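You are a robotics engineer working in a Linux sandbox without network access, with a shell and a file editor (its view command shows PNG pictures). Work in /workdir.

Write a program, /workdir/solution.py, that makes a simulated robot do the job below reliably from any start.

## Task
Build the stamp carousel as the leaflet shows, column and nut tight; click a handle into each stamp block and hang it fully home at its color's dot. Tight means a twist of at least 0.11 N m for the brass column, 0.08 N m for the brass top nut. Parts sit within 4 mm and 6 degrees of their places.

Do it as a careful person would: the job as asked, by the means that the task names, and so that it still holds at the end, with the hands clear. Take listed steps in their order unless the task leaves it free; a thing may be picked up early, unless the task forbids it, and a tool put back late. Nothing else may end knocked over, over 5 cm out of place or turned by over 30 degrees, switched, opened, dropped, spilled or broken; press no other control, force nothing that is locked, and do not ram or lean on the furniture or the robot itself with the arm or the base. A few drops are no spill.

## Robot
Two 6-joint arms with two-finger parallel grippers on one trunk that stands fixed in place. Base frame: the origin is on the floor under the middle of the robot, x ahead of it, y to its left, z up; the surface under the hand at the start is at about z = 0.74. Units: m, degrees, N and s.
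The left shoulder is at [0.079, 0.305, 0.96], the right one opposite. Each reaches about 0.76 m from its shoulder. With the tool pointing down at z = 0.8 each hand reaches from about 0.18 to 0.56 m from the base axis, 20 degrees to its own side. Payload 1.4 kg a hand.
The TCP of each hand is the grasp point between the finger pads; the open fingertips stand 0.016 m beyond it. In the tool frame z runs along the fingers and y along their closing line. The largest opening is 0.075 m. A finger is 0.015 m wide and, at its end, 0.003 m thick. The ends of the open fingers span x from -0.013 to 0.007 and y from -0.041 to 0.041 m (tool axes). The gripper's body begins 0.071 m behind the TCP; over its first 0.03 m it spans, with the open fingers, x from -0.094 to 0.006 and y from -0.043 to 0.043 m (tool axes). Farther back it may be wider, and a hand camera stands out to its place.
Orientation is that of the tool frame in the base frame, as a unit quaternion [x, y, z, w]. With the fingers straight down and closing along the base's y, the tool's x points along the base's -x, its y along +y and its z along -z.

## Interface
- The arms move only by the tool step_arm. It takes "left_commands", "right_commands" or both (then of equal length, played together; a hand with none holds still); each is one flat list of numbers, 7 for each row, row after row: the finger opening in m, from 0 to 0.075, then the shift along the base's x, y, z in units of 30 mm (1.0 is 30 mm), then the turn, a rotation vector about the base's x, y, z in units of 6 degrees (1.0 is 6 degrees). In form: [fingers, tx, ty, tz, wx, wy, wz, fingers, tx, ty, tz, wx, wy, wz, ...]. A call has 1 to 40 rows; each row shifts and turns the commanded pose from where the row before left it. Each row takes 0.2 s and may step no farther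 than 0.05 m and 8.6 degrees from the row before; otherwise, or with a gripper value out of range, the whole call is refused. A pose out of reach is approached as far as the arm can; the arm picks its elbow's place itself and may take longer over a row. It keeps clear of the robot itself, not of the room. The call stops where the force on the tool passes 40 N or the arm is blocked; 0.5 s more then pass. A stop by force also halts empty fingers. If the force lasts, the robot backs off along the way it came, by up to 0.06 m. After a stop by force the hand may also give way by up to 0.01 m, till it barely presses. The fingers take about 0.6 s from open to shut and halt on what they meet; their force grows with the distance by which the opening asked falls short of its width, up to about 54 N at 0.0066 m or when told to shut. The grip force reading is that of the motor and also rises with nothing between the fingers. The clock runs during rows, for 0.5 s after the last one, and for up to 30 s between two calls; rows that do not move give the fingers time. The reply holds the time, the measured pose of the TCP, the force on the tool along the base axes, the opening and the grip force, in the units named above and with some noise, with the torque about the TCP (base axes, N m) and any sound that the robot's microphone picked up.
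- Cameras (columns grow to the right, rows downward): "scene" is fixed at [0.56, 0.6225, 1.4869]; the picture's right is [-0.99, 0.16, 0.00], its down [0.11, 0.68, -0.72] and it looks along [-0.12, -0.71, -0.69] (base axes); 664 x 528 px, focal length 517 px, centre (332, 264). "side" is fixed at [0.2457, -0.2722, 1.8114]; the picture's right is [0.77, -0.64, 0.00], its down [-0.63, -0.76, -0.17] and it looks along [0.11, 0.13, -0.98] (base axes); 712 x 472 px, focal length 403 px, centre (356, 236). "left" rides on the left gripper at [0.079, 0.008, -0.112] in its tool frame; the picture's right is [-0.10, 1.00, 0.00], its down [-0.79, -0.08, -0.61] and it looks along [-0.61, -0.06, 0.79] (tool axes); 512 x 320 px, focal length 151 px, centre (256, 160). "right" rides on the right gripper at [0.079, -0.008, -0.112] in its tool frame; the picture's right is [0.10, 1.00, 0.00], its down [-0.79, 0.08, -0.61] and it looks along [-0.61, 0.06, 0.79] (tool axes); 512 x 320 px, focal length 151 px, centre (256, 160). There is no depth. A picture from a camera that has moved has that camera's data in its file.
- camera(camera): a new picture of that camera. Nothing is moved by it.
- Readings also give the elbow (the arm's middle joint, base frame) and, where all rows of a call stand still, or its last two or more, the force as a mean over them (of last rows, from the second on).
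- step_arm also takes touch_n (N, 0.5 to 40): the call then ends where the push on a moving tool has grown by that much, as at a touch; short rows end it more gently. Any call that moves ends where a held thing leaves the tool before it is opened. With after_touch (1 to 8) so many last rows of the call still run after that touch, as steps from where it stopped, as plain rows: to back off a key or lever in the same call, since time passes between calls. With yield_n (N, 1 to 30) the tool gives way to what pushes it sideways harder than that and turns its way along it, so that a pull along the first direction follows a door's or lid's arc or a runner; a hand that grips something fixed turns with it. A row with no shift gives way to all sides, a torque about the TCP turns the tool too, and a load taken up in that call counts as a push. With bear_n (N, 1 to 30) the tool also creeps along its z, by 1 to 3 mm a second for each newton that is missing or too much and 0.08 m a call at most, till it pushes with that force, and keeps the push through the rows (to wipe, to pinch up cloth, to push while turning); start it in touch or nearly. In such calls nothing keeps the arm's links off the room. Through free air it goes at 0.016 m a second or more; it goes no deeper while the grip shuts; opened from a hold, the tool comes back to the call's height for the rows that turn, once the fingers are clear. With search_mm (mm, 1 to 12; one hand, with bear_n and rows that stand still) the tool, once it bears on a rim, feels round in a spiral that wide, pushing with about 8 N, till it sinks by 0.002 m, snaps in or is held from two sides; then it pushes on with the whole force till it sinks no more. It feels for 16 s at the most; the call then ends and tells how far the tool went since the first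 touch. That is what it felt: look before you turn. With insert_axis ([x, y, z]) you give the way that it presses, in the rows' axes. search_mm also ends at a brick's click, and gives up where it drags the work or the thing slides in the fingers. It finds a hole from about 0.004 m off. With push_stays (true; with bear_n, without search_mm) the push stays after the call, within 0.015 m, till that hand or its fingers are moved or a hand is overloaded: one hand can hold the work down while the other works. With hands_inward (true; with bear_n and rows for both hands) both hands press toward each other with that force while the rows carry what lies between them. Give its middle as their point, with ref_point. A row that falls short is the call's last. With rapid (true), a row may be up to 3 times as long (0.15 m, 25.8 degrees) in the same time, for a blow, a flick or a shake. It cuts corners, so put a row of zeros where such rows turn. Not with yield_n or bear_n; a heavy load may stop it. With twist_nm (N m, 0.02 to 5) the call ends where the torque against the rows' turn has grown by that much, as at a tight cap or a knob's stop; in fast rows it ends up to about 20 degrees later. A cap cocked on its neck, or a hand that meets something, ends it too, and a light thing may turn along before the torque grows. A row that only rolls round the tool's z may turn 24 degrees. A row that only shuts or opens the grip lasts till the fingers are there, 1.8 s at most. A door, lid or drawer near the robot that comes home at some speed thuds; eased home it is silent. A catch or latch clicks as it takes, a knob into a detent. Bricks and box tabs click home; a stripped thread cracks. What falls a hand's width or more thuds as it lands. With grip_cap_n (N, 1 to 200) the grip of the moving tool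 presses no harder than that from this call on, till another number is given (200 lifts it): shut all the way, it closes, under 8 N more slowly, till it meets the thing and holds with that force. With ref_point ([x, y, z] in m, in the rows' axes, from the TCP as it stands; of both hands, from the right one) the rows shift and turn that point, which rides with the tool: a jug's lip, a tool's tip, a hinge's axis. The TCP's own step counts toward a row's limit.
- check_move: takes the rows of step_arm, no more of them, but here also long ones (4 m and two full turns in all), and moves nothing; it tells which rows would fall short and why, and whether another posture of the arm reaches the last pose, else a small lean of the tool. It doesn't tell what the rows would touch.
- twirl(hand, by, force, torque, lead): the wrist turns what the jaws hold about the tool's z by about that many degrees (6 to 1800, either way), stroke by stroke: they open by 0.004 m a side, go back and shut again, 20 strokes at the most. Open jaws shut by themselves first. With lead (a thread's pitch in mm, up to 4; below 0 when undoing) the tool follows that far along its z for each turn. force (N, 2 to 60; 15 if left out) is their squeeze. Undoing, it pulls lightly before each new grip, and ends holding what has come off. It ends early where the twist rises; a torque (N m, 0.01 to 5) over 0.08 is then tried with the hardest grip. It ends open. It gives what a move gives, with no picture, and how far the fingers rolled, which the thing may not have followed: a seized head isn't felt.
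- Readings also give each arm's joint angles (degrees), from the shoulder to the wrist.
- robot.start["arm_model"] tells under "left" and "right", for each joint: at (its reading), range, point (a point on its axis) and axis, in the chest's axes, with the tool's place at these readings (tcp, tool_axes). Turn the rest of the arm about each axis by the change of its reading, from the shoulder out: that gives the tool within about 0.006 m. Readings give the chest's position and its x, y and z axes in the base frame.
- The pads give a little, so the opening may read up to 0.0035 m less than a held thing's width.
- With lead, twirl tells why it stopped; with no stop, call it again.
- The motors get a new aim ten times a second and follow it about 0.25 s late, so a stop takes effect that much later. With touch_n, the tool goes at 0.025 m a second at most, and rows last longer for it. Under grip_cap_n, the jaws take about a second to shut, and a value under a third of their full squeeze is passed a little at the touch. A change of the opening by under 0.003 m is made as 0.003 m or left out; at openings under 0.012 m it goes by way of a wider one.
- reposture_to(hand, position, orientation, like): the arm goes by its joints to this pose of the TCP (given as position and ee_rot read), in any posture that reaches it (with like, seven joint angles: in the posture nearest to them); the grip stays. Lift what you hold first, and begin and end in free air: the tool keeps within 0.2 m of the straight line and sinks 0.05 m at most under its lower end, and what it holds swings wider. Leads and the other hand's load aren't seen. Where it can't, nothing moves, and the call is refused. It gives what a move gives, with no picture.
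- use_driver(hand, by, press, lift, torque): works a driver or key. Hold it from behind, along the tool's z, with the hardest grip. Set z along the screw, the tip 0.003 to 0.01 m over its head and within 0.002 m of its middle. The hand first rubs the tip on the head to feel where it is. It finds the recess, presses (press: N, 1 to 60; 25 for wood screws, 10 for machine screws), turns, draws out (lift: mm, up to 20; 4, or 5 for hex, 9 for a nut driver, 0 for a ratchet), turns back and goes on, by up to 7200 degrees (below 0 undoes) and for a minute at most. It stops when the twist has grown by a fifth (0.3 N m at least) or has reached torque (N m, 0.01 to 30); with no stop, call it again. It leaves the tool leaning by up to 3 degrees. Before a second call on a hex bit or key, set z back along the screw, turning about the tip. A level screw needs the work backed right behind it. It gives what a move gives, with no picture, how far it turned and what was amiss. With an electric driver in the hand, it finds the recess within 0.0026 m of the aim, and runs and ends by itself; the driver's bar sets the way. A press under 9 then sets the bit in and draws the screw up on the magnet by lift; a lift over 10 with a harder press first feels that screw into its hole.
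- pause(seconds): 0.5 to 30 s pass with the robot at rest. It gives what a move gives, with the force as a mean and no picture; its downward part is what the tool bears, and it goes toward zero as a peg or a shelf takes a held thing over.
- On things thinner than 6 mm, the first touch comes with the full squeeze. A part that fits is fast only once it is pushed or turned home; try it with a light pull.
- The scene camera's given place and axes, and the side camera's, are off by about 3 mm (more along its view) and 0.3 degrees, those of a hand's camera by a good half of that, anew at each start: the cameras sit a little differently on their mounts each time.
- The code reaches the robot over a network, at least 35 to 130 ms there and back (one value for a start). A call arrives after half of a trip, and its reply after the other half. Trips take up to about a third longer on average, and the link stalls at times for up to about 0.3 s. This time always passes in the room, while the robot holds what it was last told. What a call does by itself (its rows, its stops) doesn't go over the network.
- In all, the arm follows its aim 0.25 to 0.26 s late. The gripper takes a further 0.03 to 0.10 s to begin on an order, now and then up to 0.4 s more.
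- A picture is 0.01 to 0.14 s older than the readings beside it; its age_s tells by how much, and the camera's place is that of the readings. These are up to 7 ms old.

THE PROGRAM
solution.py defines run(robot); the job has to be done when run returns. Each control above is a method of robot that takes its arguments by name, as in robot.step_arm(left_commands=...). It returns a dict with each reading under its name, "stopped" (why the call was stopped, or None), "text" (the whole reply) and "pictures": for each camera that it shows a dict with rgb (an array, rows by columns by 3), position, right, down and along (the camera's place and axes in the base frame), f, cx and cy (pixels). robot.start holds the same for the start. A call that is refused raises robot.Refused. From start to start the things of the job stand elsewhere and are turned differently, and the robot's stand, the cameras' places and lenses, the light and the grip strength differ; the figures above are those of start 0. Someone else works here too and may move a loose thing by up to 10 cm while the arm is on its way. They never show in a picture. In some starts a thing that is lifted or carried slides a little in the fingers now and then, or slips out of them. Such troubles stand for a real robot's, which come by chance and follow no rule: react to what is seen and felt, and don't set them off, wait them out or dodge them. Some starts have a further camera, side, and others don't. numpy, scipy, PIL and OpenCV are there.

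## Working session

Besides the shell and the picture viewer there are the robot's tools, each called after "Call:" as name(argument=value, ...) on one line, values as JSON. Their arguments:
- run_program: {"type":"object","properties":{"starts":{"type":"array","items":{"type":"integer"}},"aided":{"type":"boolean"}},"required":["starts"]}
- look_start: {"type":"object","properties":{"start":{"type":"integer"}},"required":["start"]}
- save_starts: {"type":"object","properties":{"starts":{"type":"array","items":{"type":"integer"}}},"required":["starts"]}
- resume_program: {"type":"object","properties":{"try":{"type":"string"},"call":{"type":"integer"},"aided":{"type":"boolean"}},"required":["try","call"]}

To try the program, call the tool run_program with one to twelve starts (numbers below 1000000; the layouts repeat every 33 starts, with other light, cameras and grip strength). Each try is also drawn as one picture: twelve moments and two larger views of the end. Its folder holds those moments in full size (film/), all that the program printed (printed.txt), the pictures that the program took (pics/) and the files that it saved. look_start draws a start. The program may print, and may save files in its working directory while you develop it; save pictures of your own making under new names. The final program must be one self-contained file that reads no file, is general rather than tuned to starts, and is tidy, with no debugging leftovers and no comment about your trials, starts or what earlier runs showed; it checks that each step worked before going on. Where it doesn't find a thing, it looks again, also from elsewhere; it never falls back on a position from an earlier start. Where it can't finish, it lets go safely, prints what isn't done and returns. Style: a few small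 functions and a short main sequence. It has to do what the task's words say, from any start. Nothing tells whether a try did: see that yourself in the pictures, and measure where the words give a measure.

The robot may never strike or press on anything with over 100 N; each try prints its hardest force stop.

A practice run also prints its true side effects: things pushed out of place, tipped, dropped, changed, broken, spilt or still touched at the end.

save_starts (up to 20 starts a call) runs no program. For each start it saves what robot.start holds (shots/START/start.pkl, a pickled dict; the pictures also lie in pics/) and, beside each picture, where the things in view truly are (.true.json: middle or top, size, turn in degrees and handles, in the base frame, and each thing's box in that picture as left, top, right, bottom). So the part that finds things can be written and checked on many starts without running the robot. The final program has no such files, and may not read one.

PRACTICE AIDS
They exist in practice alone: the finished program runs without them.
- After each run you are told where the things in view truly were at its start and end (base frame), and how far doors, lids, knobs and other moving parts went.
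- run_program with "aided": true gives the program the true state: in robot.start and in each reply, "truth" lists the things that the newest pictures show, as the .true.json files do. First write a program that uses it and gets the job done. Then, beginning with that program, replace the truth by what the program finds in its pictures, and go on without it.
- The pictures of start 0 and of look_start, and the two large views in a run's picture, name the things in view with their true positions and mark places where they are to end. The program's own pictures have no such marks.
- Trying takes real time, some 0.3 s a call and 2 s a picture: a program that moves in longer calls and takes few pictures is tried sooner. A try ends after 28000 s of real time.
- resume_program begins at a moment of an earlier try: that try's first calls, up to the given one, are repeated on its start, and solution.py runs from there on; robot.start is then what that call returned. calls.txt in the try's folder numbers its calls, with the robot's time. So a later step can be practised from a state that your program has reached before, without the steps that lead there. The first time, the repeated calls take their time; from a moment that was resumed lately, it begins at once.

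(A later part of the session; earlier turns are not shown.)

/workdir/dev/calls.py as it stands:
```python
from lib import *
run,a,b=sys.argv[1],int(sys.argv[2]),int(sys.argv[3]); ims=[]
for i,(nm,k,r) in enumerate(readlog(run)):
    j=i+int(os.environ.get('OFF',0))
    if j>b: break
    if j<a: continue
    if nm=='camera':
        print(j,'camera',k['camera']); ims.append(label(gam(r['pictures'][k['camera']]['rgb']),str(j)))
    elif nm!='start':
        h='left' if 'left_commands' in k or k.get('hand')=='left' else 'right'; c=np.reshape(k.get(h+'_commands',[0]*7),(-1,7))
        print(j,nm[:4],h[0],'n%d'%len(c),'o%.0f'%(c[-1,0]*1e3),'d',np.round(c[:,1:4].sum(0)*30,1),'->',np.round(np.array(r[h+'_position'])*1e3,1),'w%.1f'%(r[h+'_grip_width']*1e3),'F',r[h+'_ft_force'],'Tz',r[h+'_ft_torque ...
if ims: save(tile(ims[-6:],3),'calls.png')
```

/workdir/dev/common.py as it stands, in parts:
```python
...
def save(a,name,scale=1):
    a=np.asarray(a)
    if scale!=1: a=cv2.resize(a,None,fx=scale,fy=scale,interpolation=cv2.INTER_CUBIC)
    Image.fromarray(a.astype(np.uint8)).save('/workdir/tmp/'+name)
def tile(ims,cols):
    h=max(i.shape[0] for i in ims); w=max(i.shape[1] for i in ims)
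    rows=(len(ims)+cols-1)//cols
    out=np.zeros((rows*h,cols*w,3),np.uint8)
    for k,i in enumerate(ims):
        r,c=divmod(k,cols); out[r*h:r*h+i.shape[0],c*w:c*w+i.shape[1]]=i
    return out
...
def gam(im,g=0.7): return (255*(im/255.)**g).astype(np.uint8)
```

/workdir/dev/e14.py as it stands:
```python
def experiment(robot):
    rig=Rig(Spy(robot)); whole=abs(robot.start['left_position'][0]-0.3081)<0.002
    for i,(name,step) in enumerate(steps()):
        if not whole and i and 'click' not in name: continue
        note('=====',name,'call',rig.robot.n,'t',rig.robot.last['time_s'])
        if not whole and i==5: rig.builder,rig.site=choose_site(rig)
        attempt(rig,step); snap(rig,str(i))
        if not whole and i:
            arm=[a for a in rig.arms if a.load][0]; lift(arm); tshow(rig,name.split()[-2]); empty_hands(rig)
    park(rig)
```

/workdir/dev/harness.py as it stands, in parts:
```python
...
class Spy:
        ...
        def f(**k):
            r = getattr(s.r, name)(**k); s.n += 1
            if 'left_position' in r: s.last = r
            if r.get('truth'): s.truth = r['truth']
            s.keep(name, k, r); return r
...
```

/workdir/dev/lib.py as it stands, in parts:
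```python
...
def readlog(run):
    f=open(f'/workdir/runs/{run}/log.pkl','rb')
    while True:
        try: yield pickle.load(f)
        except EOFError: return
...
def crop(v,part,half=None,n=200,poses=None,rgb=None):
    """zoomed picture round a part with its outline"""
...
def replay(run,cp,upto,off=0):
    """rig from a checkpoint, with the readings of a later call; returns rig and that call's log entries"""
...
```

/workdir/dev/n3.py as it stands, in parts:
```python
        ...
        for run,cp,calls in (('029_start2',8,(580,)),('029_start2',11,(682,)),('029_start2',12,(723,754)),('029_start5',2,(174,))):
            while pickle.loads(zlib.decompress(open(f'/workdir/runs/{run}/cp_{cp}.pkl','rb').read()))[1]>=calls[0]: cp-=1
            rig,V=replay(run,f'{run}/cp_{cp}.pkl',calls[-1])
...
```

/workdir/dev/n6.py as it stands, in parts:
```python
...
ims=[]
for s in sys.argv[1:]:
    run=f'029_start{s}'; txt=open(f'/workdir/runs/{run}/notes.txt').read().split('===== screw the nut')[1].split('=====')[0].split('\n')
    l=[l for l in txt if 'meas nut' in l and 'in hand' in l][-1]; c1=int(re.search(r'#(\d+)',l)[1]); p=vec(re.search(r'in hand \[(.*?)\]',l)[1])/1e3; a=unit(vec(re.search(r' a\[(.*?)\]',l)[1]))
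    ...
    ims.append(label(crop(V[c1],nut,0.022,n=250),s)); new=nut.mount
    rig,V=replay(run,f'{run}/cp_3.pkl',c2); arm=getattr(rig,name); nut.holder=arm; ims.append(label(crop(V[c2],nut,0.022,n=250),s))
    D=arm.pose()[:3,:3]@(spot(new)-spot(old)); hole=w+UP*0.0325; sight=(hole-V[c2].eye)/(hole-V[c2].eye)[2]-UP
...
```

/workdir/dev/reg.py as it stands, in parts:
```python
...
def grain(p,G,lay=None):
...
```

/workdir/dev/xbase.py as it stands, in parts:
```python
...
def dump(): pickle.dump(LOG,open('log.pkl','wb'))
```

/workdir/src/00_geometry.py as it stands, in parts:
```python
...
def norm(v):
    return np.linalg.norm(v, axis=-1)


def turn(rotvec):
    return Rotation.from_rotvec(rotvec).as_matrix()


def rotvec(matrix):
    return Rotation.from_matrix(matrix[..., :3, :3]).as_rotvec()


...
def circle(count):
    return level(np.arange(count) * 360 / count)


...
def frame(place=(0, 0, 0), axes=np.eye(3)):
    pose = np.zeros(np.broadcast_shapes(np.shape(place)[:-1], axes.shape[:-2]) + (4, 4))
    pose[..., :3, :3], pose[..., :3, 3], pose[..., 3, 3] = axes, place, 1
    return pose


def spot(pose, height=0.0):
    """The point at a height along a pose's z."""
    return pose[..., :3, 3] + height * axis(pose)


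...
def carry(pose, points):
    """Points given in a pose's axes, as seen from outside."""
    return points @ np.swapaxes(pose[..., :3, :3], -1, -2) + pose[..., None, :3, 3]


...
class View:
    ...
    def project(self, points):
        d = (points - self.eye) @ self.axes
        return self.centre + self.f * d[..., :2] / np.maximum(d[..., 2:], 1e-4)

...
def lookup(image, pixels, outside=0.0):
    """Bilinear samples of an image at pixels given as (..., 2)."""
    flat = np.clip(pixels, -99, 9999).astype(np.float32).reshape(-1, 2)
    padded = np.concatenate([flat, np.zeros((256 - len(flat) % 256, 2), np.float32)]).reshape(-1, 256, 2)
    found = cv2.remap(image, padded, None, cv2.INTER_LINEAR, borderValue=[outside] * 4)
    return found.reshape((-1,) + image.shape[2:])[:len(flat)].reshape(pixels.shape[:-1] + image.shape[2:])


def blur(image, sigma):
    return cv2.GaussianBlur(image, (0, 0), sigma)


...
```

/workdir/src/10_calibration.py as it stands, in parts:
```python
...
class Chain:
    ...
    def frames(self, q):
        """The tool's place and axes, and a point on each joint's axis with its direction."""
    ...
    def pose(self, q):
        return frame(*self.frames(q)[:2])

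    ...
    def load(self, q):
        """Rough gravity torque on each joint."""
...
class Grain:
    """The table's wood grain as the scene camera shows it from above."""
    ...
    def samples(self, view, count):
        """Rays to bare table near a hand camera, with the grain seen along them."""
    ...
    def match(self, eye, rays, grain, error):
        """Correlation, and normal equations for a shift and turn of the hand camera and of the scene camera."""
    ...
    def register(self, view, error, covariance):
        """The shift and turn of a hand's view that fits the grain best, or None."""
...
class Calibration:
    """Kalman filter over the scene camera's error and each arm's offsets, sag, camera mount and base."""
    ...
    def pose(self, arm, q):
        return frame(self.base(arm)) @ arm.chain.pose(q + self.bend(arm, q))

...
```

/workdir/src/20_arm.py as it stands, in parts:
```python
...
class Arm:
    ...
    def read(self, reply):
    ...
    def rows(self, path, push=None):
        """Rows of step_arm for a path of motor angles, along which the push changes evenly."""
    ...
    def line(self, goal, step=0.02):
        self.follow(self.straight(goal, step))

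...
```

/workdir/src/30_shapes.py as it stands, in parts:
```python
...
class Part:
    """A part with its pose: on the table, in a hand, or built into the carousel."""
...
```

View /workdir/tmp/n1.png

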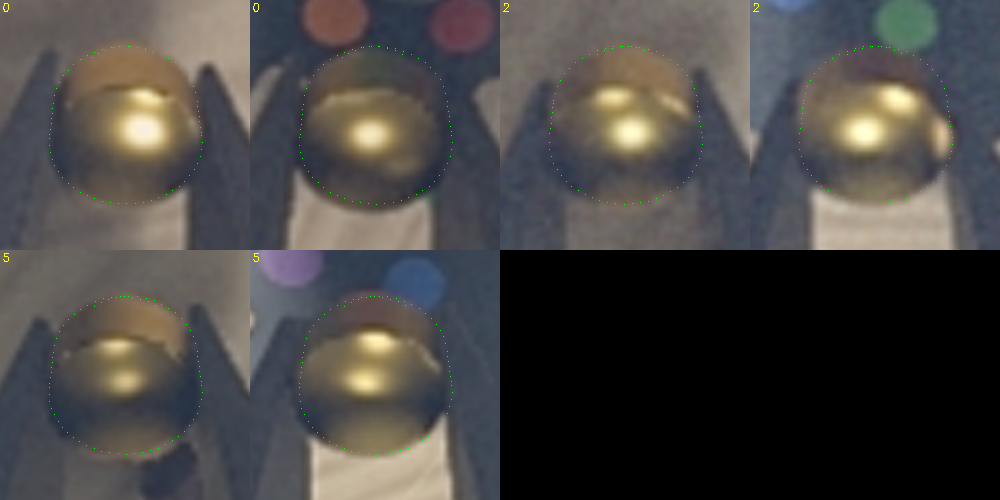

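```bash
cd /workdir/dev; sed -i 's/^for s in sys.argv\[1:\]:/if os.environ.get("CR"): SHAPES["nut"]=Shape(["brass",(0,0),(0,9),(4,9),(7,13),(18,13),(22,7.5),(24,0)],12,[(12,0)],[("brass",UP*0.018,0.013)])\nfor s in sys.argv[1:]:/; s/nut.holder=arm; ims.append(label(crop(V\[c2\],nut,0.022,n=250),s))/nut.holder=arm; rig.parts=[nut]; measured(rig,nut,[V[c2]],0.1); print("  again %.2f"%nut.score,(spot(nut.mount)-spot(new))*1e3); new=nut.mount; ims.append(label(crop(V[c2],nut,0.022,n=250),s))/' n6.py; python n6.py 0 2 1 4 | cut -c1-60,100-190 > ../tmp/a.txt & CR=1 python n6.py 0 2 1 4 | cut -c1-60,100-190; wait; cat ../tmp/a.txt
```

```text
  again 0.42 [-0.568 -0.226 -0.215]
0 sc 0.42 new-old(tool) [ 2.705  0.596 -0.004] axis [-0.02  8] rim -1.5 last-expected (tool) [-0.12   1.179 -0.017] no corr [-0.757  1.308 -0.017] old 
  again 0.56 [ 0.097 -0.724  0.025]
2 sc 0.56 new-old(tool) [ 3.767 -1.104  0.048] axis [-0.02 -rim -2.1 last-expected (tool) [ 0.318 -1.044  0.009] no corr [-0.538 -1.086  0.008] old [-4
  again 0.46 [4.608 0.147 1.145]
1 sc 0.46 new-old(tool) [ 8.892 -0.073 -0.163] axis [-0.021 8] rim 2.1 last-expected (tool) [6.838 0.561 0.051] no corr [7.752 0.51  0.056] old [-1.139
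  again 0.40 [ 1.85 -0.5  -0.2 ]
4 sc 0.40 new-old(tool) [ 4.917 -0.389  1.336] axis [-0.032 8] rim -4.2 last-expected (tool) [ 2.129 -0.921 -0.025] no corr [ 0.248 -1.071 -0.   ] old 
  again 0.39 [-0.546 -0.077 -0.181]
0 sc 0.39 new-old(tool) [2.652 0.516 0.198] axis [-0.004 -0.rim -1.7 last-expected (tool) [-0.087  1.078 -0.016] no corr [-0.811  1.225 -0.016] old [-3
  again 0.57 [-0.087 -0.504 -0.03 ]
2 sc 0.57 new-old(tool) [ 3.561 -0.975  0.166] axis [-0.012 3] rim -2.2 last-expected (tool) [ 0.161 -0.913  0.008] no corr [-0.744 -0.958  0.007] old 
  again 0.49 [4.509 0.094 1.047]
1 sc 0.49 new-old(tool) [ 8.61  -0.319  0.201] axis [-0.015 8] rim 1.8 last-expected (tool) [6.717 0.31  0.047] no corr [7.472 0.268 0.052] old [-1.139
  again 0.39 [ 1.95  -0.512  0.019]
4 sc 0.39 new-old(tool) [ 4.796 -0.461  1.384] axis [-0.012 8] rim -4.2 last-expected (tool) [ 2.028 -0.991 -0.023] no corr [ 0.127 -1.143  0.002] old 
```

```bash
cd /workdir; awk '/===== put the wheel/{p=1} p' runs/029_start10/notes.txt | grep -v "meas .* block\|meas handle\|meas nut" | cut -c1-170 | head -22; grep -n "TROUBLE" -B3 runs/029_start10/notes.txt | head -5 | cut -c1-170
```

```text
===== put the wheel on call 193 t 379.6
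  #193 t=380 route wheel cost 4.1 R s15 tilt30 at[-4.0 8.0] o46 c1.2 (0.3s)
#193 t=380 pick R wheel
  #196 meas wheel sc 0.78 d[0.8 1.4 -0.6] r0.4 at [581.0 -106.5 739.7] true-[0.3 3.5 -0.3] tilt 1.3/0 
  #199 meas wheel sc 0.71 d[0.3 -0.7 -0.2] r0.5 at [581.4 -107.2 739.5] true-[0.6 2.8 -0.5] tilt 1.3/0 
TROUBLE something is in the way of the right hand
#208 t=404 survey 
  #228 meas wheel sc 0.73 d[-0.5 -1.2 0.9] r0.6 at [580.9 -108.4 740.4] true-[0.2 1.5 0.4] tilt 1.5/0 
  #228 t=441 route wheel cost 4.2 R s15 tilt30 at[-4.0 8.0] o46 c1.2 (0.1s)
#228 t=441 pick R wheel
  #230 meas wheel sc 0.77 d[0.9 2.0 -0.6] r0.5 at [581.8 -106.5 739.8] true-[1.1 3.5 -0.2] tilt 1.5/0 
  #232 meas wheel sc 0.69 d[0.3 -0.6 -0.3] r0.4 at [582.0 -107.1 739.5] true-[1.3 2.9 -0.5] tilt 1.5/0 
TROUBLE something is in the way of the right hand
#241 t=463 survey 
  #261 meas wheel sc 0.75 d[-0.6 -1.7 0.7] r0.2 at [581.4 -108.7 740.2] true-[-0.3 1.2 0.2] tilt 1.5/0 
  #261 t=499 route wheel cost 4.4 R s15 tilt30 at[-4.0 8.0] o46 c1.2 (0.1s)
#261 t=499 pick R wheel
  #263 meas wheel sc 0.76 d[0.8 1.1 -0.6] r0.1 at [582.2 -107.6 739.7] true-[0.4 2.3 -0.3] tilt 1.5/0 
  #265 meas wheel sc 0.75 d[0.4 -1.3 -0.3] r0.2 at [582.6 -109.0 739.4] true-[0.9 1.0 -0.6] tilt 1.5/0 
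TROUBLE something is in the way of the right hand
#273 t=521 survey 
  #293 meas wheel sc 0.83 d[-0.0 -0.7 -0.9] r0.2 at [582.6 -109.6 738.5] true-[1.9 1.4 -1.5] tilt 1.5/0 
16-  #42 t=85 route column cost 2.9 R s37 tilt90 at[-8.0 8.0] o38 c1.4 | L s99 tilt0 at[-4.0 5.0] o28 c1.0 (0.3s)
17-#42 t=85 pick R column
18-  #45 meas column sc 0.19 d[0.0 0.0 0.0] r0.0 at [382.5 -85.8 754.4] true-[-39.9 -57.8 0.1] tilt 91.4/91 FAILED
19:TROUBLE the column is not where it should be
--
```

```bash
cd /workdir/dev; python calls.py 029_start10 194 206 | cut -c1-150; python - <<'EOF'
exec(open('/workdir/dev/lib.py').read())
for i,(nm,k,r) in enumerate(readlog('029_start10')):
    if i in (198,200,201,202,203,204): print(i,r.get('right_joint angles'),r.get('right_ee_rot'),r['text'][-200:] if i==200 else '')
EOF
```

```text
194 step l n17 o50 d [-235.1  206.5   46. ] -> [222.1 348.8 952.2] w49.7 F [1.7, 0.0, 1.4] Tz -0.01 t384 
195 step r n16 o46 d [ 337.8  246.5 -137.1] -> [ 553.1 -111.3  816.1] w45.9 F [-2.3, -1.4, 0.2] Tz 0.01 t388 
196 camera right
197 step r n6 o46 d [ 10.7   8.5 -25.2] -> [ 564.3 -102.8  792.8] w45.9 F [-3.1, -0.4, 0.0] Tz -0.03 t391 
198 step r n2 o46 d [-1.4 -3.9 -1.2] -> [ 565.  -104.4  792.9] w45.9 F [-0.8, 0.3, 1.0] Tz 0.06 t392 
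199 camera right
200 step r n5 o46 d [ 12.2   3.  -23.8] -> [ 578.2 -100.1  773.8] w45.9 F [-1.5, -0.4, 1.7] Tz 0.01 t394 
201 step r n3 o46 d [-5.2 -1.9 -7.4] -> [ 578.9 -101.3  773.2] w45.9 F [-1.9, 0.0, 3.6] Tz -0.03 t395 
202 step r n3 o46 d [-5.7  1.7 -5.2] -> [577.7 -98.1 772.5] w46.1 F [-0.8, -0.2, 5.4] Tz 0.0 t396 
203 step r n2 o46 d [-2.8 -5.  -1.8] -> [578.  -99.2 772.7] w45.9 F [1.0, 1.2, 3.6] Tz 0.04 t397 
204 step r n2 o46 d [-4.  -2.1 -1.8] -> [ 578.3 -100.1  772.4] w45.9 F [0.9, 0.8, 4.9] Tz 0.01 t398 
205 step r n2 o46 d [-4.4 -0.6 -1.8] -> [ 578.2 -100.7  772.4] w45.9 F [0.5, 1.1, 1.9] Tz 0.03 t399 
206 step r n6 o46 d [23.5  8.7 18.6] -> [580.  -98.9 772.3] w45.9 F [-3.1, -1.8, 1.9] Tz 0.02 t401 
198 [21.0, 48.9, 0.0, 82.6, 14.2, 90.6, 4.0] [-0.14, 0.945, 0.059, 0.289] 
200 [21.1, 53.9, 0.0, 78.0, 13.8, 90.9, 4.3] [-0.137, 0.946, 0.057, 0.29] bow: [0.278, -0.216, 1.1158]
right joints allow a turn about the tool's z of: [110.0, -120.0]
chest position: [-0.0002, -0.0001, 0.9601]
chest axes: [[1.0, 0.0, 0.0], [0.0, 1.0, 0.0], [0.0, 0.0, 1.0]]
201 [20.9, 53.9, 0.0, 78.1, 13.4, 90.7, 4.2] [-0.136, 0.945, 0.059, 0.291] 
202 [21.2, 54.0, 0.0, 78.1, 13.4, 90.8, 4.3] [-0.138, 0.945, 0.059, 0.29] 
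203 [21.2, 54.0, 0.0, 78.1, 13.5, 91.2, 4.4] [-0.137, 0.945, 0.056, 0.292] 
204 [21.1, 54.0, 0.0, 78.1, 13.5, 91.2, 4.4] [-0.136, 0.945, 0.056, 0.291] 
```

```bash
cd /workdir; f(){ awk "/===== $2/{p=1} p" runs/029_start$1/notes.txt | awk '/ survey/{s=1;print;next} / route| pick|TROUBLE/{s=0} !s' | grep -v "route\|CHECK" | cut -c1-160 | sed 's/^ *//' | head -$3; }; f 0 "click a handle into the orange" 75
```

```text
===== click a handle into the orange block call 325 t 614.5
#325 t=614 pick R handle
#328 meas handle sc 0.79 d[1.8 -0.4 0.1] r2.0 at [254.6 -396.8 752.4] true-[-0.6 -7.0 0.7] tilt 89.5/90 
#330 meas handle sc 0.83 d[-0.2 1.5 -0.0] r0.4 at [254.4 -395.3 752.2] true-[-0.8 -5.5 0.6] tilt 89.3/90 
#334 meas handle sc 0.85 d[2.0 0.3 1.1] r1.7 in hand [-4.0 1.4 8.9] a[ 1.    0.01 -0.03] true-[-1.2 -5.7 1.5] tilt 87.9/90 
#334 t=634 hand_over handle
TROUBLE the right arm stopped: stopped in row 9 (right hand): the held thing left the tool; the commanded pose is now the measured one
#337 t=640 survey 
#357 t=677 pick R handle
#359 meas handle sc 0.75 d[-0.1 1.4 -0.1] r1.2 at [258.3 -224.9 754.6] true-[-2.1 -5.8 2.2] tilt 90.8/90 
#361 meas handle sc 0.71 d[-0.4 0.9 -0.1] r1.6 at [257.7 -224.2 755.8] true-[-2.5 -4.9 2.6] tilt 92.4/90 
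TROUBLE the right arm stopped: stopped in row 7 (right hand): the held thing left the tool; the commanded pose is now the measured one
#368 t=698 survey 
#388 t=732 pick R handle
#390 meas handle sc 0.78 d[-0.2 -0.1 -0.0] r1.9 at [243.4 -211.6 752.9] true-[-2.0 -6.0 1.0] tilt 89.8/90 
#394 meas handle sc 0.66 d[0.1 -0.2 0.1] r0.8 at [243.4 -211.8 753.6] true-[-1.9 -6.2 1.3] tilt 90.6/90 
#399 meas handle sc 0.26 d[0.1 0.7 0.0] r0.1 in hand [-4.1 0.5 9.3] a[-0.97 -0.   -0.25] true-[-1.7 -6.2 1.6] tilt 90.8/90 
#399 t=751 hand_over handle
#403 meas handle sc 0.31 d[-0.3 0.9 1.4] r0.5 in hand [-5.6 0.7 8.4] a[-0.97 -0.   -0.24] true-[-1.3 -4.4 2.0] tilt 33.7/31 
#406 meas handle sc 0.34 d[-0.3 -0.2 -0.1] r0.5 in hand [-5.3 0.9 7.9] a[-0.97 -0.   -0.24] true-[-1.6 -4.7 1.5] tilt 34.1/31 
#411 t=777 seat L orange block
#415 meas handle sc 0.76 d[0.3 0.4 -0.7] r0.2 in hand [-2.9 0.5 5.7] a[ 0. -0. -1.] true-[-1.0 -3.9 0.5] tilt 0.6/1 
#415 meas orange block sc 0.93 d[0.7 -0.6 -0.1] r0.2 at [419.1 218.5 738.9] true-[0.1 -4.5 -0.6] tilt 0.1/0 
peck [0.0 0.0 0.0] [-2.8 -0.4 -6.4] [ 0.3 -0.5  3.5]
#425 t=799 pressed l [413.6 218.  801.4] lean 1 yaw -11 F [1.0, -0.4, 15.9] Tz 0.0 w 0.0233  heard: snap
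===== hang the orange stamp call 426 t 801.8
#428 t=805 pick L orange stamp
#430 meas orange stamp sc 0.70 d[-0.6 1.0 -0.6] r0.5 at [415.0 219.9 741.2] true-[-0.9 -2.1 1.7] tilt 0.6/0 
#432 meas orange stamp sc 0.76 d[0.1 0.1 -0.6] r0.4 at [415.2 219.9 740.6] true-[-0.7 -2.0 1.1] tilt 0.4/0 
#437 meas orange stamp sc 0.80 d[0.7 0.6 -1.1] r0.2 in hand [-4.3 0.7 10.0] a[-0.18 -0.   -0.98] true-[-0.2 -2.2 0.1] tilt 1.2/0 
#440 meas orange stamp sc 0.54 d[-1.0 0.3 -0.9] r0.6 in hand [-4.0 -0.2 10.9] a[-0.19 -0.   -0.98] true-[-0.6 -4.3 -0.0] tilt 0.5/0 
#440 meas wheel sc 0.43 d[-0.2 -3.9 0.0] r0.8 at [402.8 -115.8 844.6] true-[-2.2 -9.8 -0.4] tilt 0.0/0 
#444 meas orange stamp sc 0.47 d[-0.4 0.1 0.2] r0.4 in hand [-3.4 -0.5 10.6] a[-0.18 -0.   -0.98] true-[-1.4 -4.6 0.1] tilt 0.3/1 
#444 meas wheel sc 0.45 d[-0.3 0.7 -0.0] r0.1 at [402.5 -115.2 844.6] true-[-2.5 -9.2 -0.4] tilt 0.0/0 
#448 t=830 down r 55.8 z 3.0 l [415.4 -57.1 870. ] lean 10 yaw -70 F [1.7, 2.7, 0.9] Tz 0.02 w 0.0233  heard: snap
#453 meas wheel sc 0.54 d[1.4 1.4 0.0] r3.2 at [403.9 -113.8 844.6] true-[-1.1 -6.8 -0.4] tilt 0.0/0 
hanging orange 0.78 [0.6 2.2 0.1] r 57.2
===== click a handle into the red block call 453 t 833.4
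#453 t=833 move red block
#453 t=833 pick L red block
#455 meas red block sc 0.88 d[1.0 1.5 -0.3] r0.0 at [567.2 101.8 738.8] true-[1.2 -3.2 -0.7] tilt 0.1/0 
#459 meas red block sc 0.85 d[-0.8 -1.4 -0.3] r0.0 at [566.4 100.4 738.5] true-[0.4 -4.6 -1.0] tilt 0.1/0 
#465 meas red block sc 0.70 d[-0.7 1.6 -0.3] r0.9 in hand [-4.2 0.8 10.0] a[-0.02 -0.   -1.  ] true-[1.4 -4.1 -3.8] tilt 0.9/0 
#465 t=856 put L
#467 meas red block sc 0.51 d[-0.8 1.2 -0.5] r0.7 in hand [-2.8 1.3 10.4] a[-0.01 -0.   -1.  ] true-[1.3 -6.9 -4.0] tilt 0.4/0 
#472 meas red block sc 0.83 d[-2.9 2.0 -0.4] r0.0 at [298.0 95.5 739.6] true-[-1.0 -4.5 0.1] tilt 0.0/0 
#472 t=869 pick R handle
#475 meas handle sc 0.82 d[-0.4 -0.2 -0.0] r1.1 at [409.2 -423.6 747.1] true-[-1.5 -8.2 2.6] tilt 1.5/0 
#478 meas handle sc 0.77 d[0.0 0.1 0.0] r0.6 at [409.6 -423.3 747.1] true-[-1.3 -8.0 2.6] tilt 1.9/0 
#486 meas handle sc 0.51 d[0.7 0.5 0.5] r1.9 in hand [-5.2 0.7 7.6] a[-0.04  0.   -1.  ] true-[-1.5 -7.2 2.2] tilt 0.7/0 
#486 t=889 seat R red block
#489 meas handle sc 0.47 d[0.4 1.2 0.3] r0.5 in hand [-6.4 0.9 7.4] a[-0.05  0.   -1.  ] true-[-2.2 -5.2 2.9] tilt 0.8/2 
#489 meas red block sc 0.95 d[-0.4 2.9 -0.1] r0.1 at [297.6 98.4 739.5] true-[-1.4 -1.6 -0.0] tilt 0.0/0 
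peck [0.0 0.0 0.0] [0.3 -0.4 2.6] [ 0.3 -0.2  9.3]
peck [-0.8 -1.6 2.6] [-0.5 -1.5 2.6] [0.4 1.6 7.3]
peck [-1.6 -0.4 2.6] [-1.1 1.1 3.5] [-1.  -0.4  5.1]
peck [-2.0 -1.2 3.5] [-2.7 -2.6 -4.4] [-0.3 -0.3  4.1]
#515 t=929 pressed r [292.4  89.8 806.3] lean 3 yaw 63 F [0.2, 1.0, 18.0] Tz -0.01 w 0.0235  heard: snap
===== hang the red stamp call 516 t 931.9
#518 meas red stamp sc 0.58 d[0.6 2.0 -0.3] r1.5 in hand [-6.8 1.2 19.7] a[-0.03 -0.   -1.  ] true-[-2.1 -3.1 4.2] tilt 0.4/1 
#521 meas red stamp sc 0.46 d[-0.9 -0.2 0.4] r0.2 in hand [-5.8 1.4 19.3] a[-0.02 -0.   -1.  ] true-[-1.4 -5.1 3.5] tilt 0.6/1 
#521 meas wheel sc 0.84 d[1.4 0.3 0.4] r0.1 at [405.3 -113.5 845.0] true-[0.3 -6.5 -0.0] tilt 0.0/0 
#524 meas red stamp sc 0.35 d[0.2 -0.1 -0.5] r0.2 in hand [-5.9 1.3 19.8] a[-0.02 -0.   -1.  ] true-[-0.6 -5.7 2.7] tilt 0.7/1 
#524 meas wheel sc 0.84 d[-0.2 -0.2 0.2] r0.1 at [405.1 -113.7 845.2] true-[0.1 -6.7 0.2] tilt 0.0/0 
#528 t=946 down r 54.6 z 3.7 r [361.3 -80.9 869.1] lean 1 yaw 33 F [-2.3, 2.8, 1.3] Tz 0.03 w 0.0235  heard: snap
#533 meas wheel sc 0.78 d[-0.3 -0.2 0.2] r0.6 at [404.8 -114.0 845.4] true-[-0.2 -8.0 -0.6] tilt 0.0/3 
hanging red 0.55 [-0.6 2.6 -0.1] r 57.2
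===== click a handle into the purple block call 533 t 949.2
#533 t=949 pick R handle
#535 meas handle sc 0.82 d[-0.2 -0.7 -0.0] r1.4 at [346.0 -204.9 753.6] true-[-1.1 -7.6 1.4] tilt 90.3/90 
#538 meas handle sc 0.57 d[-0.7 0.7 -0.1] r1.9 at [346.4 -203.3 753.0] true-[-1.4 -6.6 1.1] tilt 89.7/90 
#542 meas handle sc 0.15 d[0.0 0.0 0.0] r0.0 in hand [-4.0 0.0 8.7] a[-1.  0. -0.] true-[-1.7 -6.4 1.3] tilt 89.9/90 FAILED
TROUBLE the handle is not where it should be
#543 t=968 survey 
#563 t=1001 put R
```

```bash
cd /workdir; cat > dev/nn.sh <<'EOF'
#!/bin/bash
# nn.sh RUN from-call to-call : notes without the surveys' lines
awk -v a=$2 -v b=$3 '{if (match($0,/#[0-9]+/)) n=substr($0,RSTART+1,RLENGTH-1)+0} / survey/{s=1; if(n>=a&&n<=b)print; next} / route| pick| seat| put|TROUBLE|=====/{s=0} !s&&n>=a&&n<=b' /workdir/runs/$1/notes.txt | grep -v "${4:-route}\|CHECK\| test \| stroke " | sed 's/^ *//' | cut -c1-160
EOF
chmod +x dev/nn.sh; dev/nn.sh 029_start0 563 700 | cut -c1-135; cd dev; python calls.py 029_start0 331 336 | cut -c1-130;  python calls.py 029_start0 362 367| cut -c1-130; grep "route handle" ../runs/029_start0/notes.txt | grep "#325\|#357" | sort -k6 -n | cut -c1-120 | head -4
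```

```text
#563 t=1001 put R
#565 meas handle sc 0.09 d[0.0 0.0 0.0] r0.0 in hand [-4.0 0.0 8.7] a[-1.  0. -0.] true-[-2.8 -9.9 2.7] tilt 89.9/90 FAILED
TROUBLE the handle is not where it should be
#566 t=1011 survey 
#586 t=1049 put R
#588 meas handle sc 0.05 d[0.0 0.0 0.0] r0.0 in hand [-4.0 0.0 8.7] a[-1.  0. -0.] true-[-2.9 -9.4 3.9] tilt 90.0/90 FAILED
TROUBLE the handle is not where it should be
#589 t=1059 survey 
#609 t=1095 move purple block
#609 t=1095 put R
#611 meas handle sc 0.15 d[0.4 1.2 -0.2] r0.1 in hand [-3.2 0.9 9.0] a[-1.   -0.   -0.01] true-[-2.9 -8.5 3.0] tilt 90.3/91 
#616 meas handle sc 0.58 d[2.8 -0.8 0.0] r2.4 at [318.9 -573.7 750.5] true-[-1.2 -10.5 -0.4] tilt 87.7/90 
#616 t=1110 pick L purple block
#619 meas purple block sc 0.24 d[0.0 0.0 0.0] r0.0 at [573.6 258.6 738.8] true-[0.6 -2.4 -0.7] tilt 0.1/0 FAILED
TROUBLE the purple block is not where it should be
Traceback (most recent call last):
File "solution.py", line 1957, in run
try: experiment(robot)
~~~~~~~~~~^^^^^^^
File "solution.py", line 1963, in experiment
attempt(rig,step); snap(rig,str(i))
~~~~~~~^^^^^^^^^^
File "solution.py", line 1847, in attempt
raise Trouble('it did not work in four tries')
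<run_path>.Trouble: it did not work in four tries

331 step r n5 o32 d [ -1.3   4.1 -25.6] -> [ 262.9 -376.4  763.6] w32.4 F [-0.6, -0.4, 0.7] Tz 0.01 t631 
332 step r n1 o0 d [0. 0. 0.] -> [ 261.2 -375.2  762.3] w14.6 F [-0.2, 0.6, 1.2] Tz -0.06 t632 
333 step r n8 o0 d [ 5.3 -3.5 44.4] -> [ 264.1 -376.3  803.3] w14.6 F [-0.3, -0.2, -1.0] Tz 0.03 t634 
334 camera right
335 step r n24 o0 d [238.1 457.7   6.2] -> [ 369.5 -325.   886.9] w0.0 F [-1.2, -1.0, 0.8] Tz 0.04 t637 stopped in row 9 (right ha
336 step r n1 o32 d [0. 0. 0.] -> [ 369.5 -325.2  886.9] w31.9 F [-0.8, 0.3, 0.5] Tz -0.01 t638 
362 step r n6 o32 d [ -1.8   1.4 -23.3] -> [ 260.6 -220.4  763.5] w31.9 F [-0.1, 0.2, 1.0] Tz -0.03 t691 
363 step r n2 o32 d [ 3.9 -1.1 -1. ] -> [ 263.7 -219.9  761. ] w31.9 F [0.8, 0.0, -0.8] Tz 0.05 t692 
364 step r n2 o32 d [ 2.3 -1.1  4.4] -> [ 265.4 -220.8  762.8] w31.9 F [1.4, 0.6, -0.3] Tz 0.02 t693 
365 step r n1 o0 d [0. 0. 0.] -> [ 265.5 -221.7  763.6] w14.6 F [1.1, 0.3, 0.8] Tz 0.04 t694 
366 step r n7 o0 d [ 0.9  0.2 40.6] -> [ 263.8 -221.1  802.3] w0.0 F [-0.6, 0.5, -1.1] Tz -0.02 t696 stopped in row 7 (right hand)
367 step r n1 o32 d [0. 0. 0.] -> [ 264.6 -221.3  802.5] w31.9 F [0.6, -0.6, -0.2] Tz -0.01 t696 
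  #357 t=677 route handle cost 2.7 R s11 tilt90 at[-4.0 8.0] o32 c1.0 | L s47 tilt0 at[-4.0 5.0] o41 c1.1 (0.1s)
  #357 t=677 route handle cost 2.7 R s11 tilt90 at[-4.0 8.0] o32 c1.0 | L s47 tilt0 at[-4.0 5.0] o41 c1.1 (0.1s)
  #325 t=614 route handle cost 2.8 R s11 tilt-90 at[-4.0 11.0] o32 c1.1 | L s47 tilt0 at[-4.0 5.0] o41 c1.1 (0.1s)
  #325 t=614 route handle cost 2.8 R s11 tilt-90 at[-4.0 11.0] o32 c1.1 | L s47 tilt0 at[-4.0 5.0] o41 c1.1 (0.6s)
```

```bash
cd /workdir; for s in 2 5; do grep -h "FAILED" -A1 runs/029_start$s/notes.txt | grep -B1 TROUBLE | grep meas | sed 's/^ *//' | cut -c1-140; done; dev/nn.sh 029_start5 945 1200 "CHECK" | awk '!/route/' | cut -c1-140 | head -32
```

```text
#41 meas foot sc -0.02 d[0.0 0.0 0.0] r0.0 at [357.2 61.3 739.0] true-[-21.8 61.2 -1.0] tilt 0.2/0 FAILED
#642 meas handle sc 0.06 d[0.0 0.0 0.0] r0.0 in hand [-3.5 0.0 6.5] a[-1.  0. -0.] true-[-2.3 -1.1 1.6] tilt 91.6/90 FAILED
#665 meas handle sc 0.14 d[0.0 0.0 0.0] r0.0 in hand [-3.5 0.0 6.5] a[-1.  0. -0.] true-[-3.0 -1.0 2.1] tilt 89.7/88 FAILED
#843 meas yellow block sc 0.13 d[0.0 0.0 0.0] r0.0 at [652.5 -35.5 738.9] true-[0.4 -0.5 -0.6] tilt 0.2/0 FAILED
#869 meas yellow block sc 0.10 d[0.0 0.0 0.0] r0.0 at [653.5 -35.3 738.8] true-[1.5 -0.3 -0.7] tilt 0.2/0 FAILED
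#895 meas yellow block sc 0.18 d[0.0 0.0 0.0] r0.0 at [653.0 -35.3 738.6] true-[1.0 -0.4 -0.9] tilt 0.2/0 FAILED
#921 meas yellow block sc 0.12 d[0.0 0.0 0.0] r0.0 at [653.4 -35.4 739.1] true-[1.3 -0.4 -0.4] tilt 0.2/0 FAILED
#630 meas handle sc 0.07 d[0.0 0.0 0.0] r0.0 in hand [-3.0 0.0 9.2] a[-1. -0. -0.] true-[-1.2 -2.1 -0.5] tilt 90.8/90 FAILED
#827 meas handle sc 0.11 d[0.0 0.0 0.0] r0.0 in hand [-5.1 0.0 11.1] a[-1.  0. -0.] true-[-1.4 -2.3 0.2] tilt 90.6/90 FAILED
#850 meas handle sc 0.05 d[0.0 0.0 0.0] r0.0 in hand [-5.1 0.0 11.1] a[-1.  0. -0.] true-[-0.1 -0.7 -0.5] tilt 89.9/89 FAILED
#1089 meas handle sc 0.01 d[0.0 0.0 0.0] r0.0 in hand [-8.5 0.0 10.4] a[-0.97  0.   -0.26] true-[-1.3 1.4 -0.6] tilt 80.5/83 FAILED
#1112 meas handle sc 0.14 d[0.0 0.0 0.0] r0.0 in hand [-8.5 0.0 10.4] a[-0.97  0.   -0.26] true-[0.0 -2.0 -1.6] tilt 89.1/91 FAILED
#1135 meas handle sc 0.09 d[0.0 0.0 0.0] r0.0 in hand [-8.5 0.0 10.4] a[-0.97  0.   -0.26] true-[-0.8 -1.2 -0.7] tilt 88.9/91 FAILED
#1158 meas handle sc 0.06 d[0.0 0.0 0.0] r0.0 in hand [-8.5 0.0 10.4] a[-0.97  0.   -0.26] true-[0.8 -2.0 -1.8] tilt 89.2/91 FAILED
#945 t=1490 pick L purple stamp
#947 meas purple stamp sc 0.48 d[1.1 -1.6 -0.5] r0.6 at [514.7 272.7 741.1] true-[-1.3 -2.4 1.6] tilt 0.3/0 
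#949 meas purple stamp sc 0.54 d[0.5 -0.1 -0.5] r0.3 at [515.3 272.5 740.6] true-[-0.7 -2.5 1.1] tilt 0.1/0 
#955 meas purple stamp sc 0.54 d[3.0 -1.7 -0.6] r3.9 in hand [-4.4 -0.5 9.8] a[ 0.07  0.01 -1.  ] true-[2.6 -2.7 -0.5] tilt 3.7/0 
#958 meas purple stamp sc 0.51 d[-0.5 -0.6 -0.5] r0.7 in hand [-5.6 -1.0 10.2] a[ 0.05  0.01 -1.  ] true-[-2.1 -5.4 -0.7] tilt 0.4/4 
#958 meas wheel sc 0.72 d[-0.4 -0.8 0.2] r1.4 at [399.3 155.0 845.4] true-[-0.7 -1.0 0.4] tilt 0.0/1 
#963 meas purple stamp sc 0.17 d[0.4 2.8 0.4] r2.0 in hand [-4.5 -0.7 9.8] a[ 0.02  0.01 -1.  ] true-[-1.1 -1.0 0.7] tilt 1.3/3 
#963 meas wheel sc 0.60 d[0.1 1.4 0.2] r0.1 at [399.4 156.4 845.6] true-[-0.6 0.4 0.6] tilt 0.0/1 
#967 t=1521 down r 53.5 z 1.5 l [405.1 108.2 869.5] lean 1 yaw -89 F [1.0, -3.0, 0.9] Tz 0.0 w 0.0232  heard: snap
#972 meas wheel sc 0.56 d[-0.2 -0.1 -0.0] r0.4 at [399.2 156.3 845.5] true-[-0.8 0.3 -0.5] tilt 0.0/3 
hanging purple 0.92 [0.5 -0.0 0.0] r 55.1
===== click a handle into the blue block call 972 t 1524.2
#972 t=1524 pick R handle
#975 meas handle sc 0.78 d[-0.0 0.4 0.0] r0.3 at [337.2 -276.4 752.6] true-[-1.9 -0.1 1.0] tilt 89.3/90 
#977 meas handle sc 0.81 d[-0.3 0.3 0.2] r1.4 at [337.4 -275.9 751.8] true-[-2.0 0.3 0.8] tilt 88.1/90 
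#983 meas handle sc 0.78 d[0.4 -0.8 1.4] r0.4 in hand [-9.0 0.0 5.2] a[ 1.    0.   -0.01] true-[-2.2 -0.5 1.4] tilt 87.8/90 
#983 t=1542 hand_over handle
#987 meas handle sc 0.90 d[0.3 0.5 -0.3] r0.7 in hand [-9.1 0.2 5.4] a[1.   0.   0.01] true-[-1.3 -0.1 0.6] tilt 45.8/47 
#990 meas handle sc 0.74 d[0.0 0.2 -0.3] r0.3 in hand [-9.2 0.0 5.5] a[1.   0.01 0.01] true-[-1.4 -0.9 0.2] tilt 46.0/47 
#996 t=1563 seat L blue block
#1000 meas handle sc 0.69 d[0.1 -0.8 -0.1] r0.4 in hand [-4.1 -0.7 4.7] a[-0.18  0.   -0.98] true-[-1.3 0.5 -0.6] tilt 0.8/1 
#1000 meas blue block sc 0.90 d[1.2 1.0 -0.5] r0.1 at [536.4 171.0 739.3] true-[-0.6 0.1 -0.2] tilt 0.2/0 
peck [0.0 0.0 0.0] [-0.2 0.2 -0.8] [ 0.5 -0.3  5.9]
peck [1.2 -0.4 -0.8] [2.6 0.5 -0.9] [ 1.7 -0.7  8.9]
peck [0.8 -0.8 -0.8] [1.2 0.3 -1.4] [-0.6 -0.1  8.1]
peck [0.4 -1.6 -0.8] [0.0 -1.2 -1.4] [-2.3  1.5  7.1]
peck [1.6 -1.6 -0.8] [1.2 -0.4 -1.3] [-2.7  1.6  6.1]
peck [0.0 2.0 -0.8] [0.7 2.2 -1.0] [ 2.  -0.2  7. ]
peck [-1.6 0.0 -0.8] [-1.6 1.4 -0.8] [-0.2 -0.7  5.7]
peck [-1.6 -0.8 -0.8] [-3.7 0.6 -8.5] [-0.1  0.1  5. ]
#1051 t=1631 pressed l [528.3 174.  798.2] lean 10 yaw -12 F [0.8, -1.1, 20.7] Tz -0.03 w 0.0234  heard: snap
===== hang the blue stamp call 1052 t 1633.4
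```

```bash
cd /workdir/dev; cat > v20.py <<'EOF'
"""v20.py run:call:kind:x,y,z ... : picture, crop and material share"""
from lib import *
ims=[]
for a in sys.argv[1:]:
    run,c,kind,p=a.split(':'); c=int(c); kind=kind.replace('_',' ')
    cp=max((int(f.split('_')[-1][:-4]) for f in glob.glob(f'/workdir/runs/{run}/cp_*.pkl') if pickle.loads(zlib.decompress(open(f,'rb').read()))[1]<c))
    rig,V=replay(run,f'{run}/cp_{cp}.pkl',c); v=V[c]; part=Part(kind,frame(np.array(p.split(','),float)/1e3))
    ims+= [cv2.resize(gam(v.rgb),(400,250)),np.hstack([crop(v,part,n=250),crop(v,part,n=250,rgb=np.dstack([v.shares[part.shape.material]]*3))])]
    lit=v.tones[v.wood>0]; lit=np.median(lit[lit[:,2]>=np.median(lit[:,2])],axis=0)
    t=lookup(blur(v.tones,.6),v.project(carry(part.pose,part.shape.probes[0][0][1])))-lit
    print(a,'lit',lit,'tones',np.percentile(t,[15,50,85],axis=0).T.round(2).tolist())
save(tile(ims,2),'n1.png')
EOF
python v20.py 029_start2:843:yellow_block:652.5,-35.5,738.9 029_start0:619:purple_block:573.6,258.6,738.8 029_start0:440:wheel:402.8,-115.8,844.6
```

```text
029_start2:843:yellow_block:652.5,-35.5,738.9 lit [0.083 0.105 4.956] tones [[0.01, 0.02, 0.05], [-0.04, 0.02, 0.06], [-0.89, -0.83, -0.51]]
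029_start0:619:purple_block:573.6,258.6,738.8 lit [0.099 0.144 4.978] tones [[-0.01, 0.0, 0.21], [-0.7, -0.06, -0.02], [-0.46, -0.33, -0.22]]
029_start0:440:wheel:402.8,-115.8,844.6 lit [0.064 0.1   5.022] tones [[-0.37, -0.25, -0.15], [-0.46, -0.36, -0.29], [-1.27, -1.07, -0.81]]
```

View /workdir/tmp/n1.png

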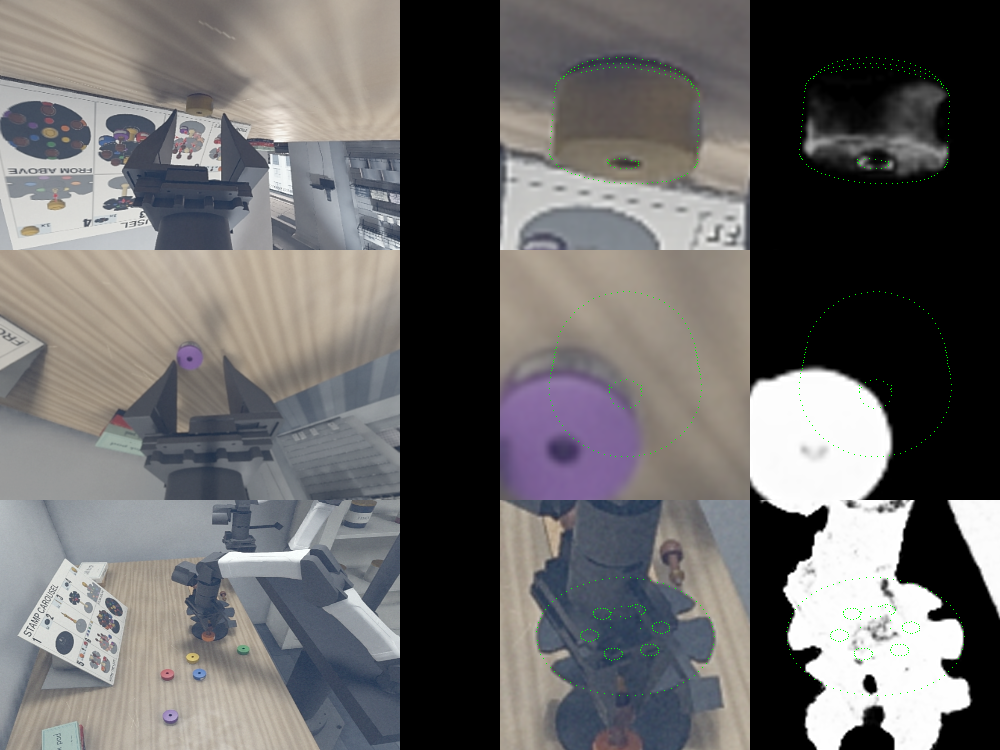

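```bash
cd /workdir/dev; sed -n '/def register/,/score > 0.78/p' ../src/10_calibration.py | head -8; cat > r1.py <<'EOF'
from lib import *
_p=Grain.polish; last={}
def polish(s,*a):
    r=_p(s,*a); last['s']=r; return r
Grain.polish=polish
_ph=Calibration.place_hand; rows=[]
def ph(s,arm,view):
    last.clear(); c=_ph(s,arm,view); sc,x=last.get('s',(0,np.zeros(6)))
    g=x[:3]+np.cross(x[3:],spot(arm.pose())-view.eye)
    rows.append((arm.name[0],sc,g*1e3,np.degrees(x[3:]),None if c is None else c[:3]*1e3,spot(arm.pose()),s.grain.samples(view,10)[2])); return c
Calibration.place_hand=ph
for s in sys.argv[1:]:
    run=f'029_start{s}'; rows.clear(); rig,V=replay(run,f'{run}/cp_0.pkl',5000); calls=[c for c in V if V[c].f<200]
    ok=[r for r in rows if r[4] is not None]
    print(s,'looks',len(rows),'failed',len(rows)-len(ok),'median score %.2f'%np.median([r[1] for r in ok]),'tip innovation rms',np.sqrt(np.mean([r[2]**2 for r in ok],0)).round(1),'scene err',(rig.calibration.state[:6]*1e3).round(1))
    for c,r in zip(calls,rows):
        if r[4] is None or norm(r[2])>4.5: print('  ',c,r[0],'%.2f'%r[1],r[2].round(1),r[3].round(1),'FAIL' if r[4] is None else r[4].round(1),r[5].round(2),r[6])
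EOF
python r1.py 0 > ../tmp/a.txt & python r1.py 2 | head -14; wait; head -30 ../tmp/a.txt
```

```text
    def register(self, view, error, covariance):
        """The shift and turn of a hand's view that fits the grain best, or None."""
        rays, grain, cells = self.samples(view, 3000)
        lost = np.trace(covariance[3:, 3:]) > np.radians(1.0) ** 2
        if cells < (12000 if lost else 4000):
            return None
        doubt, tries = np.linalg.inv(covariance), 6000 if lost else 300
        guesses = np.random.default_rng(1).multivariate_normal(np.zeros(6), 1.5 * covariance, tries)
2 looks 175 failed 5 median score 0.90 tip innovation rms [0.6 0.6 0.6] scene err [ 0.5 -0.   0.9 -5.4  1.2 -1.5]
   117 l 0.78 [ 1.4 -1.   0.1] [ 0.2 -0.1 -0.1] FAIL [0.33 0.03 0.86] 10991
   843 r 0.72 [ 0.2 -0.5  0.8] [-0.1 -0.2 -0.1] FAIL [ 0.63 -0.04  0.78] 10711
   869 r 0.73 [ 0.3 -0.5  1. ] [-0.  -0.2 -0.1] FAIL [ 0.63 -0.04  0.78] 10713
   895 r 0.75 [-1.3  0.9  1.2] [-0.1 -0.2  0.1] FAIL [ 0.63 -0.04  0.78] 11560
   921 r 0.74 [ 0.3 -0.4  1. ] [-0.  -0.2 -0.1] FAIL [ 0.63 -0.04  0.78] 11558
0 looks 106 failed 2 median score 0.91 tip innovation rms [1.5 0.7 1.2] scene err [ 0.4  2.8 -3.1 -7.6  0.6 -2.9]
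   43 l 0.88 [-6.9  1.5 -0.9] [0.5 0.8 0.3] [-1.4  0.8  0.2] [ 0.57 -0.03  0.82] 20517
   51 l 0.47 [ 4.  -1.  -1.2] [-0.2 -0.4 -0.3] FAIL [ 0.58 -0.05  0.8 ] 18970
   455 l 0.90 [-6.5  1.1  2.2] [0.1 0.1 0.1] [-3.8  0.6  1.5] [0.56 0.1  0.81] 28496
   459 l 0.91 [-4.7  0.7  0.3] [0.1 0.1 0.2] [-3.4  0.5  0.2] [0.57 0.1  0.79] 25429
   619 l 0.31 [ 0.5 -0.1  0.7] [ 0.  -0.5 -0.2] FAIL [0.57 0.26 0.81] 28634
```

```bash
cd /workdir/dev; python calls.py 029_start0 616 619 | cut -c1-150; cat > r2.py <<'EOF'
from lib import *
run='029_start0'
for i,(nm,k,r) in enumerate(readlog(run)):
    if i==618: print(r['left_joint angles'],r['text'][:200]); P=np.array(r['left_position']); R=Rotation.from_quat(r['left_ee_rot']).as_matrix()
    if i==619: p=r['pictures']['left']; print((p['position']-P)@R,{k:v for k,v in p.items() if k not in('rgb','right','down','along')})
rig,V=replay(run,f'{run}/cp_8.pkl',619); v=V[619]; cal=rig.calibration
_p=Grain.polish
def polish(s,*a):
    r=_p(s,*a); print('%.2f'%r[0],(r[1][:3]*1e3).round(1),np.degrees(r[1][3:]).round(1)) if r[0]>.5 else 0; return r
Grain.polish=polish
print(cal.grain.register(v,cal.state[:6],np.diag([.012]*3+[.02]*3)**2))
print(np.degrees(cal.state[6:12]),np.degrees(cal.state[12:18]),cal.state[18:27]*1e3)
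EOF
python r2.py | tail -8
```

```text
616 camera right
617 step r n15 o24 d [-104.7  237.   136.8] -> [ 222.4 -340.7  949.8] w24.5 F [0.5, -0.1, 0.7] Tz 0.01 t1114 
618 step l n20 o58 d [ 359.3 -103.4 -137.7] -> [579.5 259.  815.4] w57.8 F [-5.7, -0.2, -0.1] Tz -0.03 t1118 
619 camera left
0.90 [-12.4  -7.3  -7.8] [0.2 2.5 0.6]
0.90 [-11.7   4.   -7.5] [0.2 2.5 0.4]
0.87 [-11.2  14.8  -7.9] [0.4 2.4 0.5]
0.92 [-11.8   0.8  -7.4] [0.1 2.6 0.4]
0.91 [-12.3  -4.4  -7.7] [0.2 2.5 0.6]
0.92 [-11.7  -0.4  -7.2] [0.1 2.6 0.4]
[-0.012 -0.    -0.007  0.001  0.046  0.006]
[ 0.01  -0.245 -1.063  7.748 -0.908  1.491] [0.    0.067 0.041 0.323 0.662 0.127] [-2.472  1.778  5.745  3.519 -5.313 -1.414 26.093  0.63  -5.399]
```

```bash
cd /workdir/dev; cat > r3.py <<'EOF'
from lib import *
_ph=Calibration.place_hand; rows=[]
def ph(s,arm,view):
    eye0,ax0=view.eye.copy(),view.axes.copy(); c=_ph(s,arm,view); ok=c is not None
    if not ok:
        x=s.grain.register(view,s.state[:6],np.diag([.008]*3+[.02]*3)**2)
        if x is None: return c
        view.eye,view.axes=view.eye+x[:3],turn(x[3:])@view.axes
    p,R,pts,axes=arm.chain.frames(arm.q); dR=view.axes@ax0.T
    tip=view.eye+dR@(p-eye0)-p
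    rows.append(dict(arm=arm.name,q=arm.q.copy(),load=arm.chain.load(arm.q),rot=rotvec(dR),tip=tip,axes=axes,ok=ok,held=arm.load,side=arm.side.copy(),eye=eye0,deye=view.eye-eye0,p=p)); return c
Calibration.place_hand=ph
for s in sys.argv[1:]:
    run=f'029_start{s}'; rows=[]; rig,V=replay(run,f'{run}/cp_0.pkl',5000); pickle.dump(rows,open(f'/workdir/tmp/reg{s}.pkl','wb'))
EOF
python r3.py 0 5 1 & python r3.py 2 4 10; wait; cat > r4.py <<'EOF'
from lib import *
def plot(series,W=330,H=200):
    im=np.full((H,W,3),255,np.uint8); x,y,ok,t=series; y=y-np.median(y)
    X=lambda v:int((v+1.5)/4.5*W); Y=lambda v:int(H/2-v/4*H/2)
    for g in range(-3,4): cv2.line(im,(0,Y(g)),(W,Y(g)),(225,)*3); cv2.line(im,(X(g),0),(X(g),H),(225,)*3 if g else (150,)*3)
    for a,b,o in zip(x,y,ok): cv2.circle(im,(X(a),Y(b)),2,(0,0,200) if o else (255,0,0),-1)
    cv2.putText(im,t,(2,11),0,.4,(0,0,0)); return im
ims=[]
for s in (0,1,2,4,5,10):
    rows=pickle.load(open(f'/workdir/tmp/reg{s}.pkl','rb'))
    for a in ('left','right'):
        r=[x for x in rows if x['arm']==a]
        ims.append(plot((np.array([x['load'][3] for x in r]),np.degrees([x['rot']@x['axes'][3] for x in r]),[x['ok'] for x in r],f'{s} {a}')))
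save(tile(ims,4),'n1.png')
EOF
python r4.py
```

```text
(no output)
```

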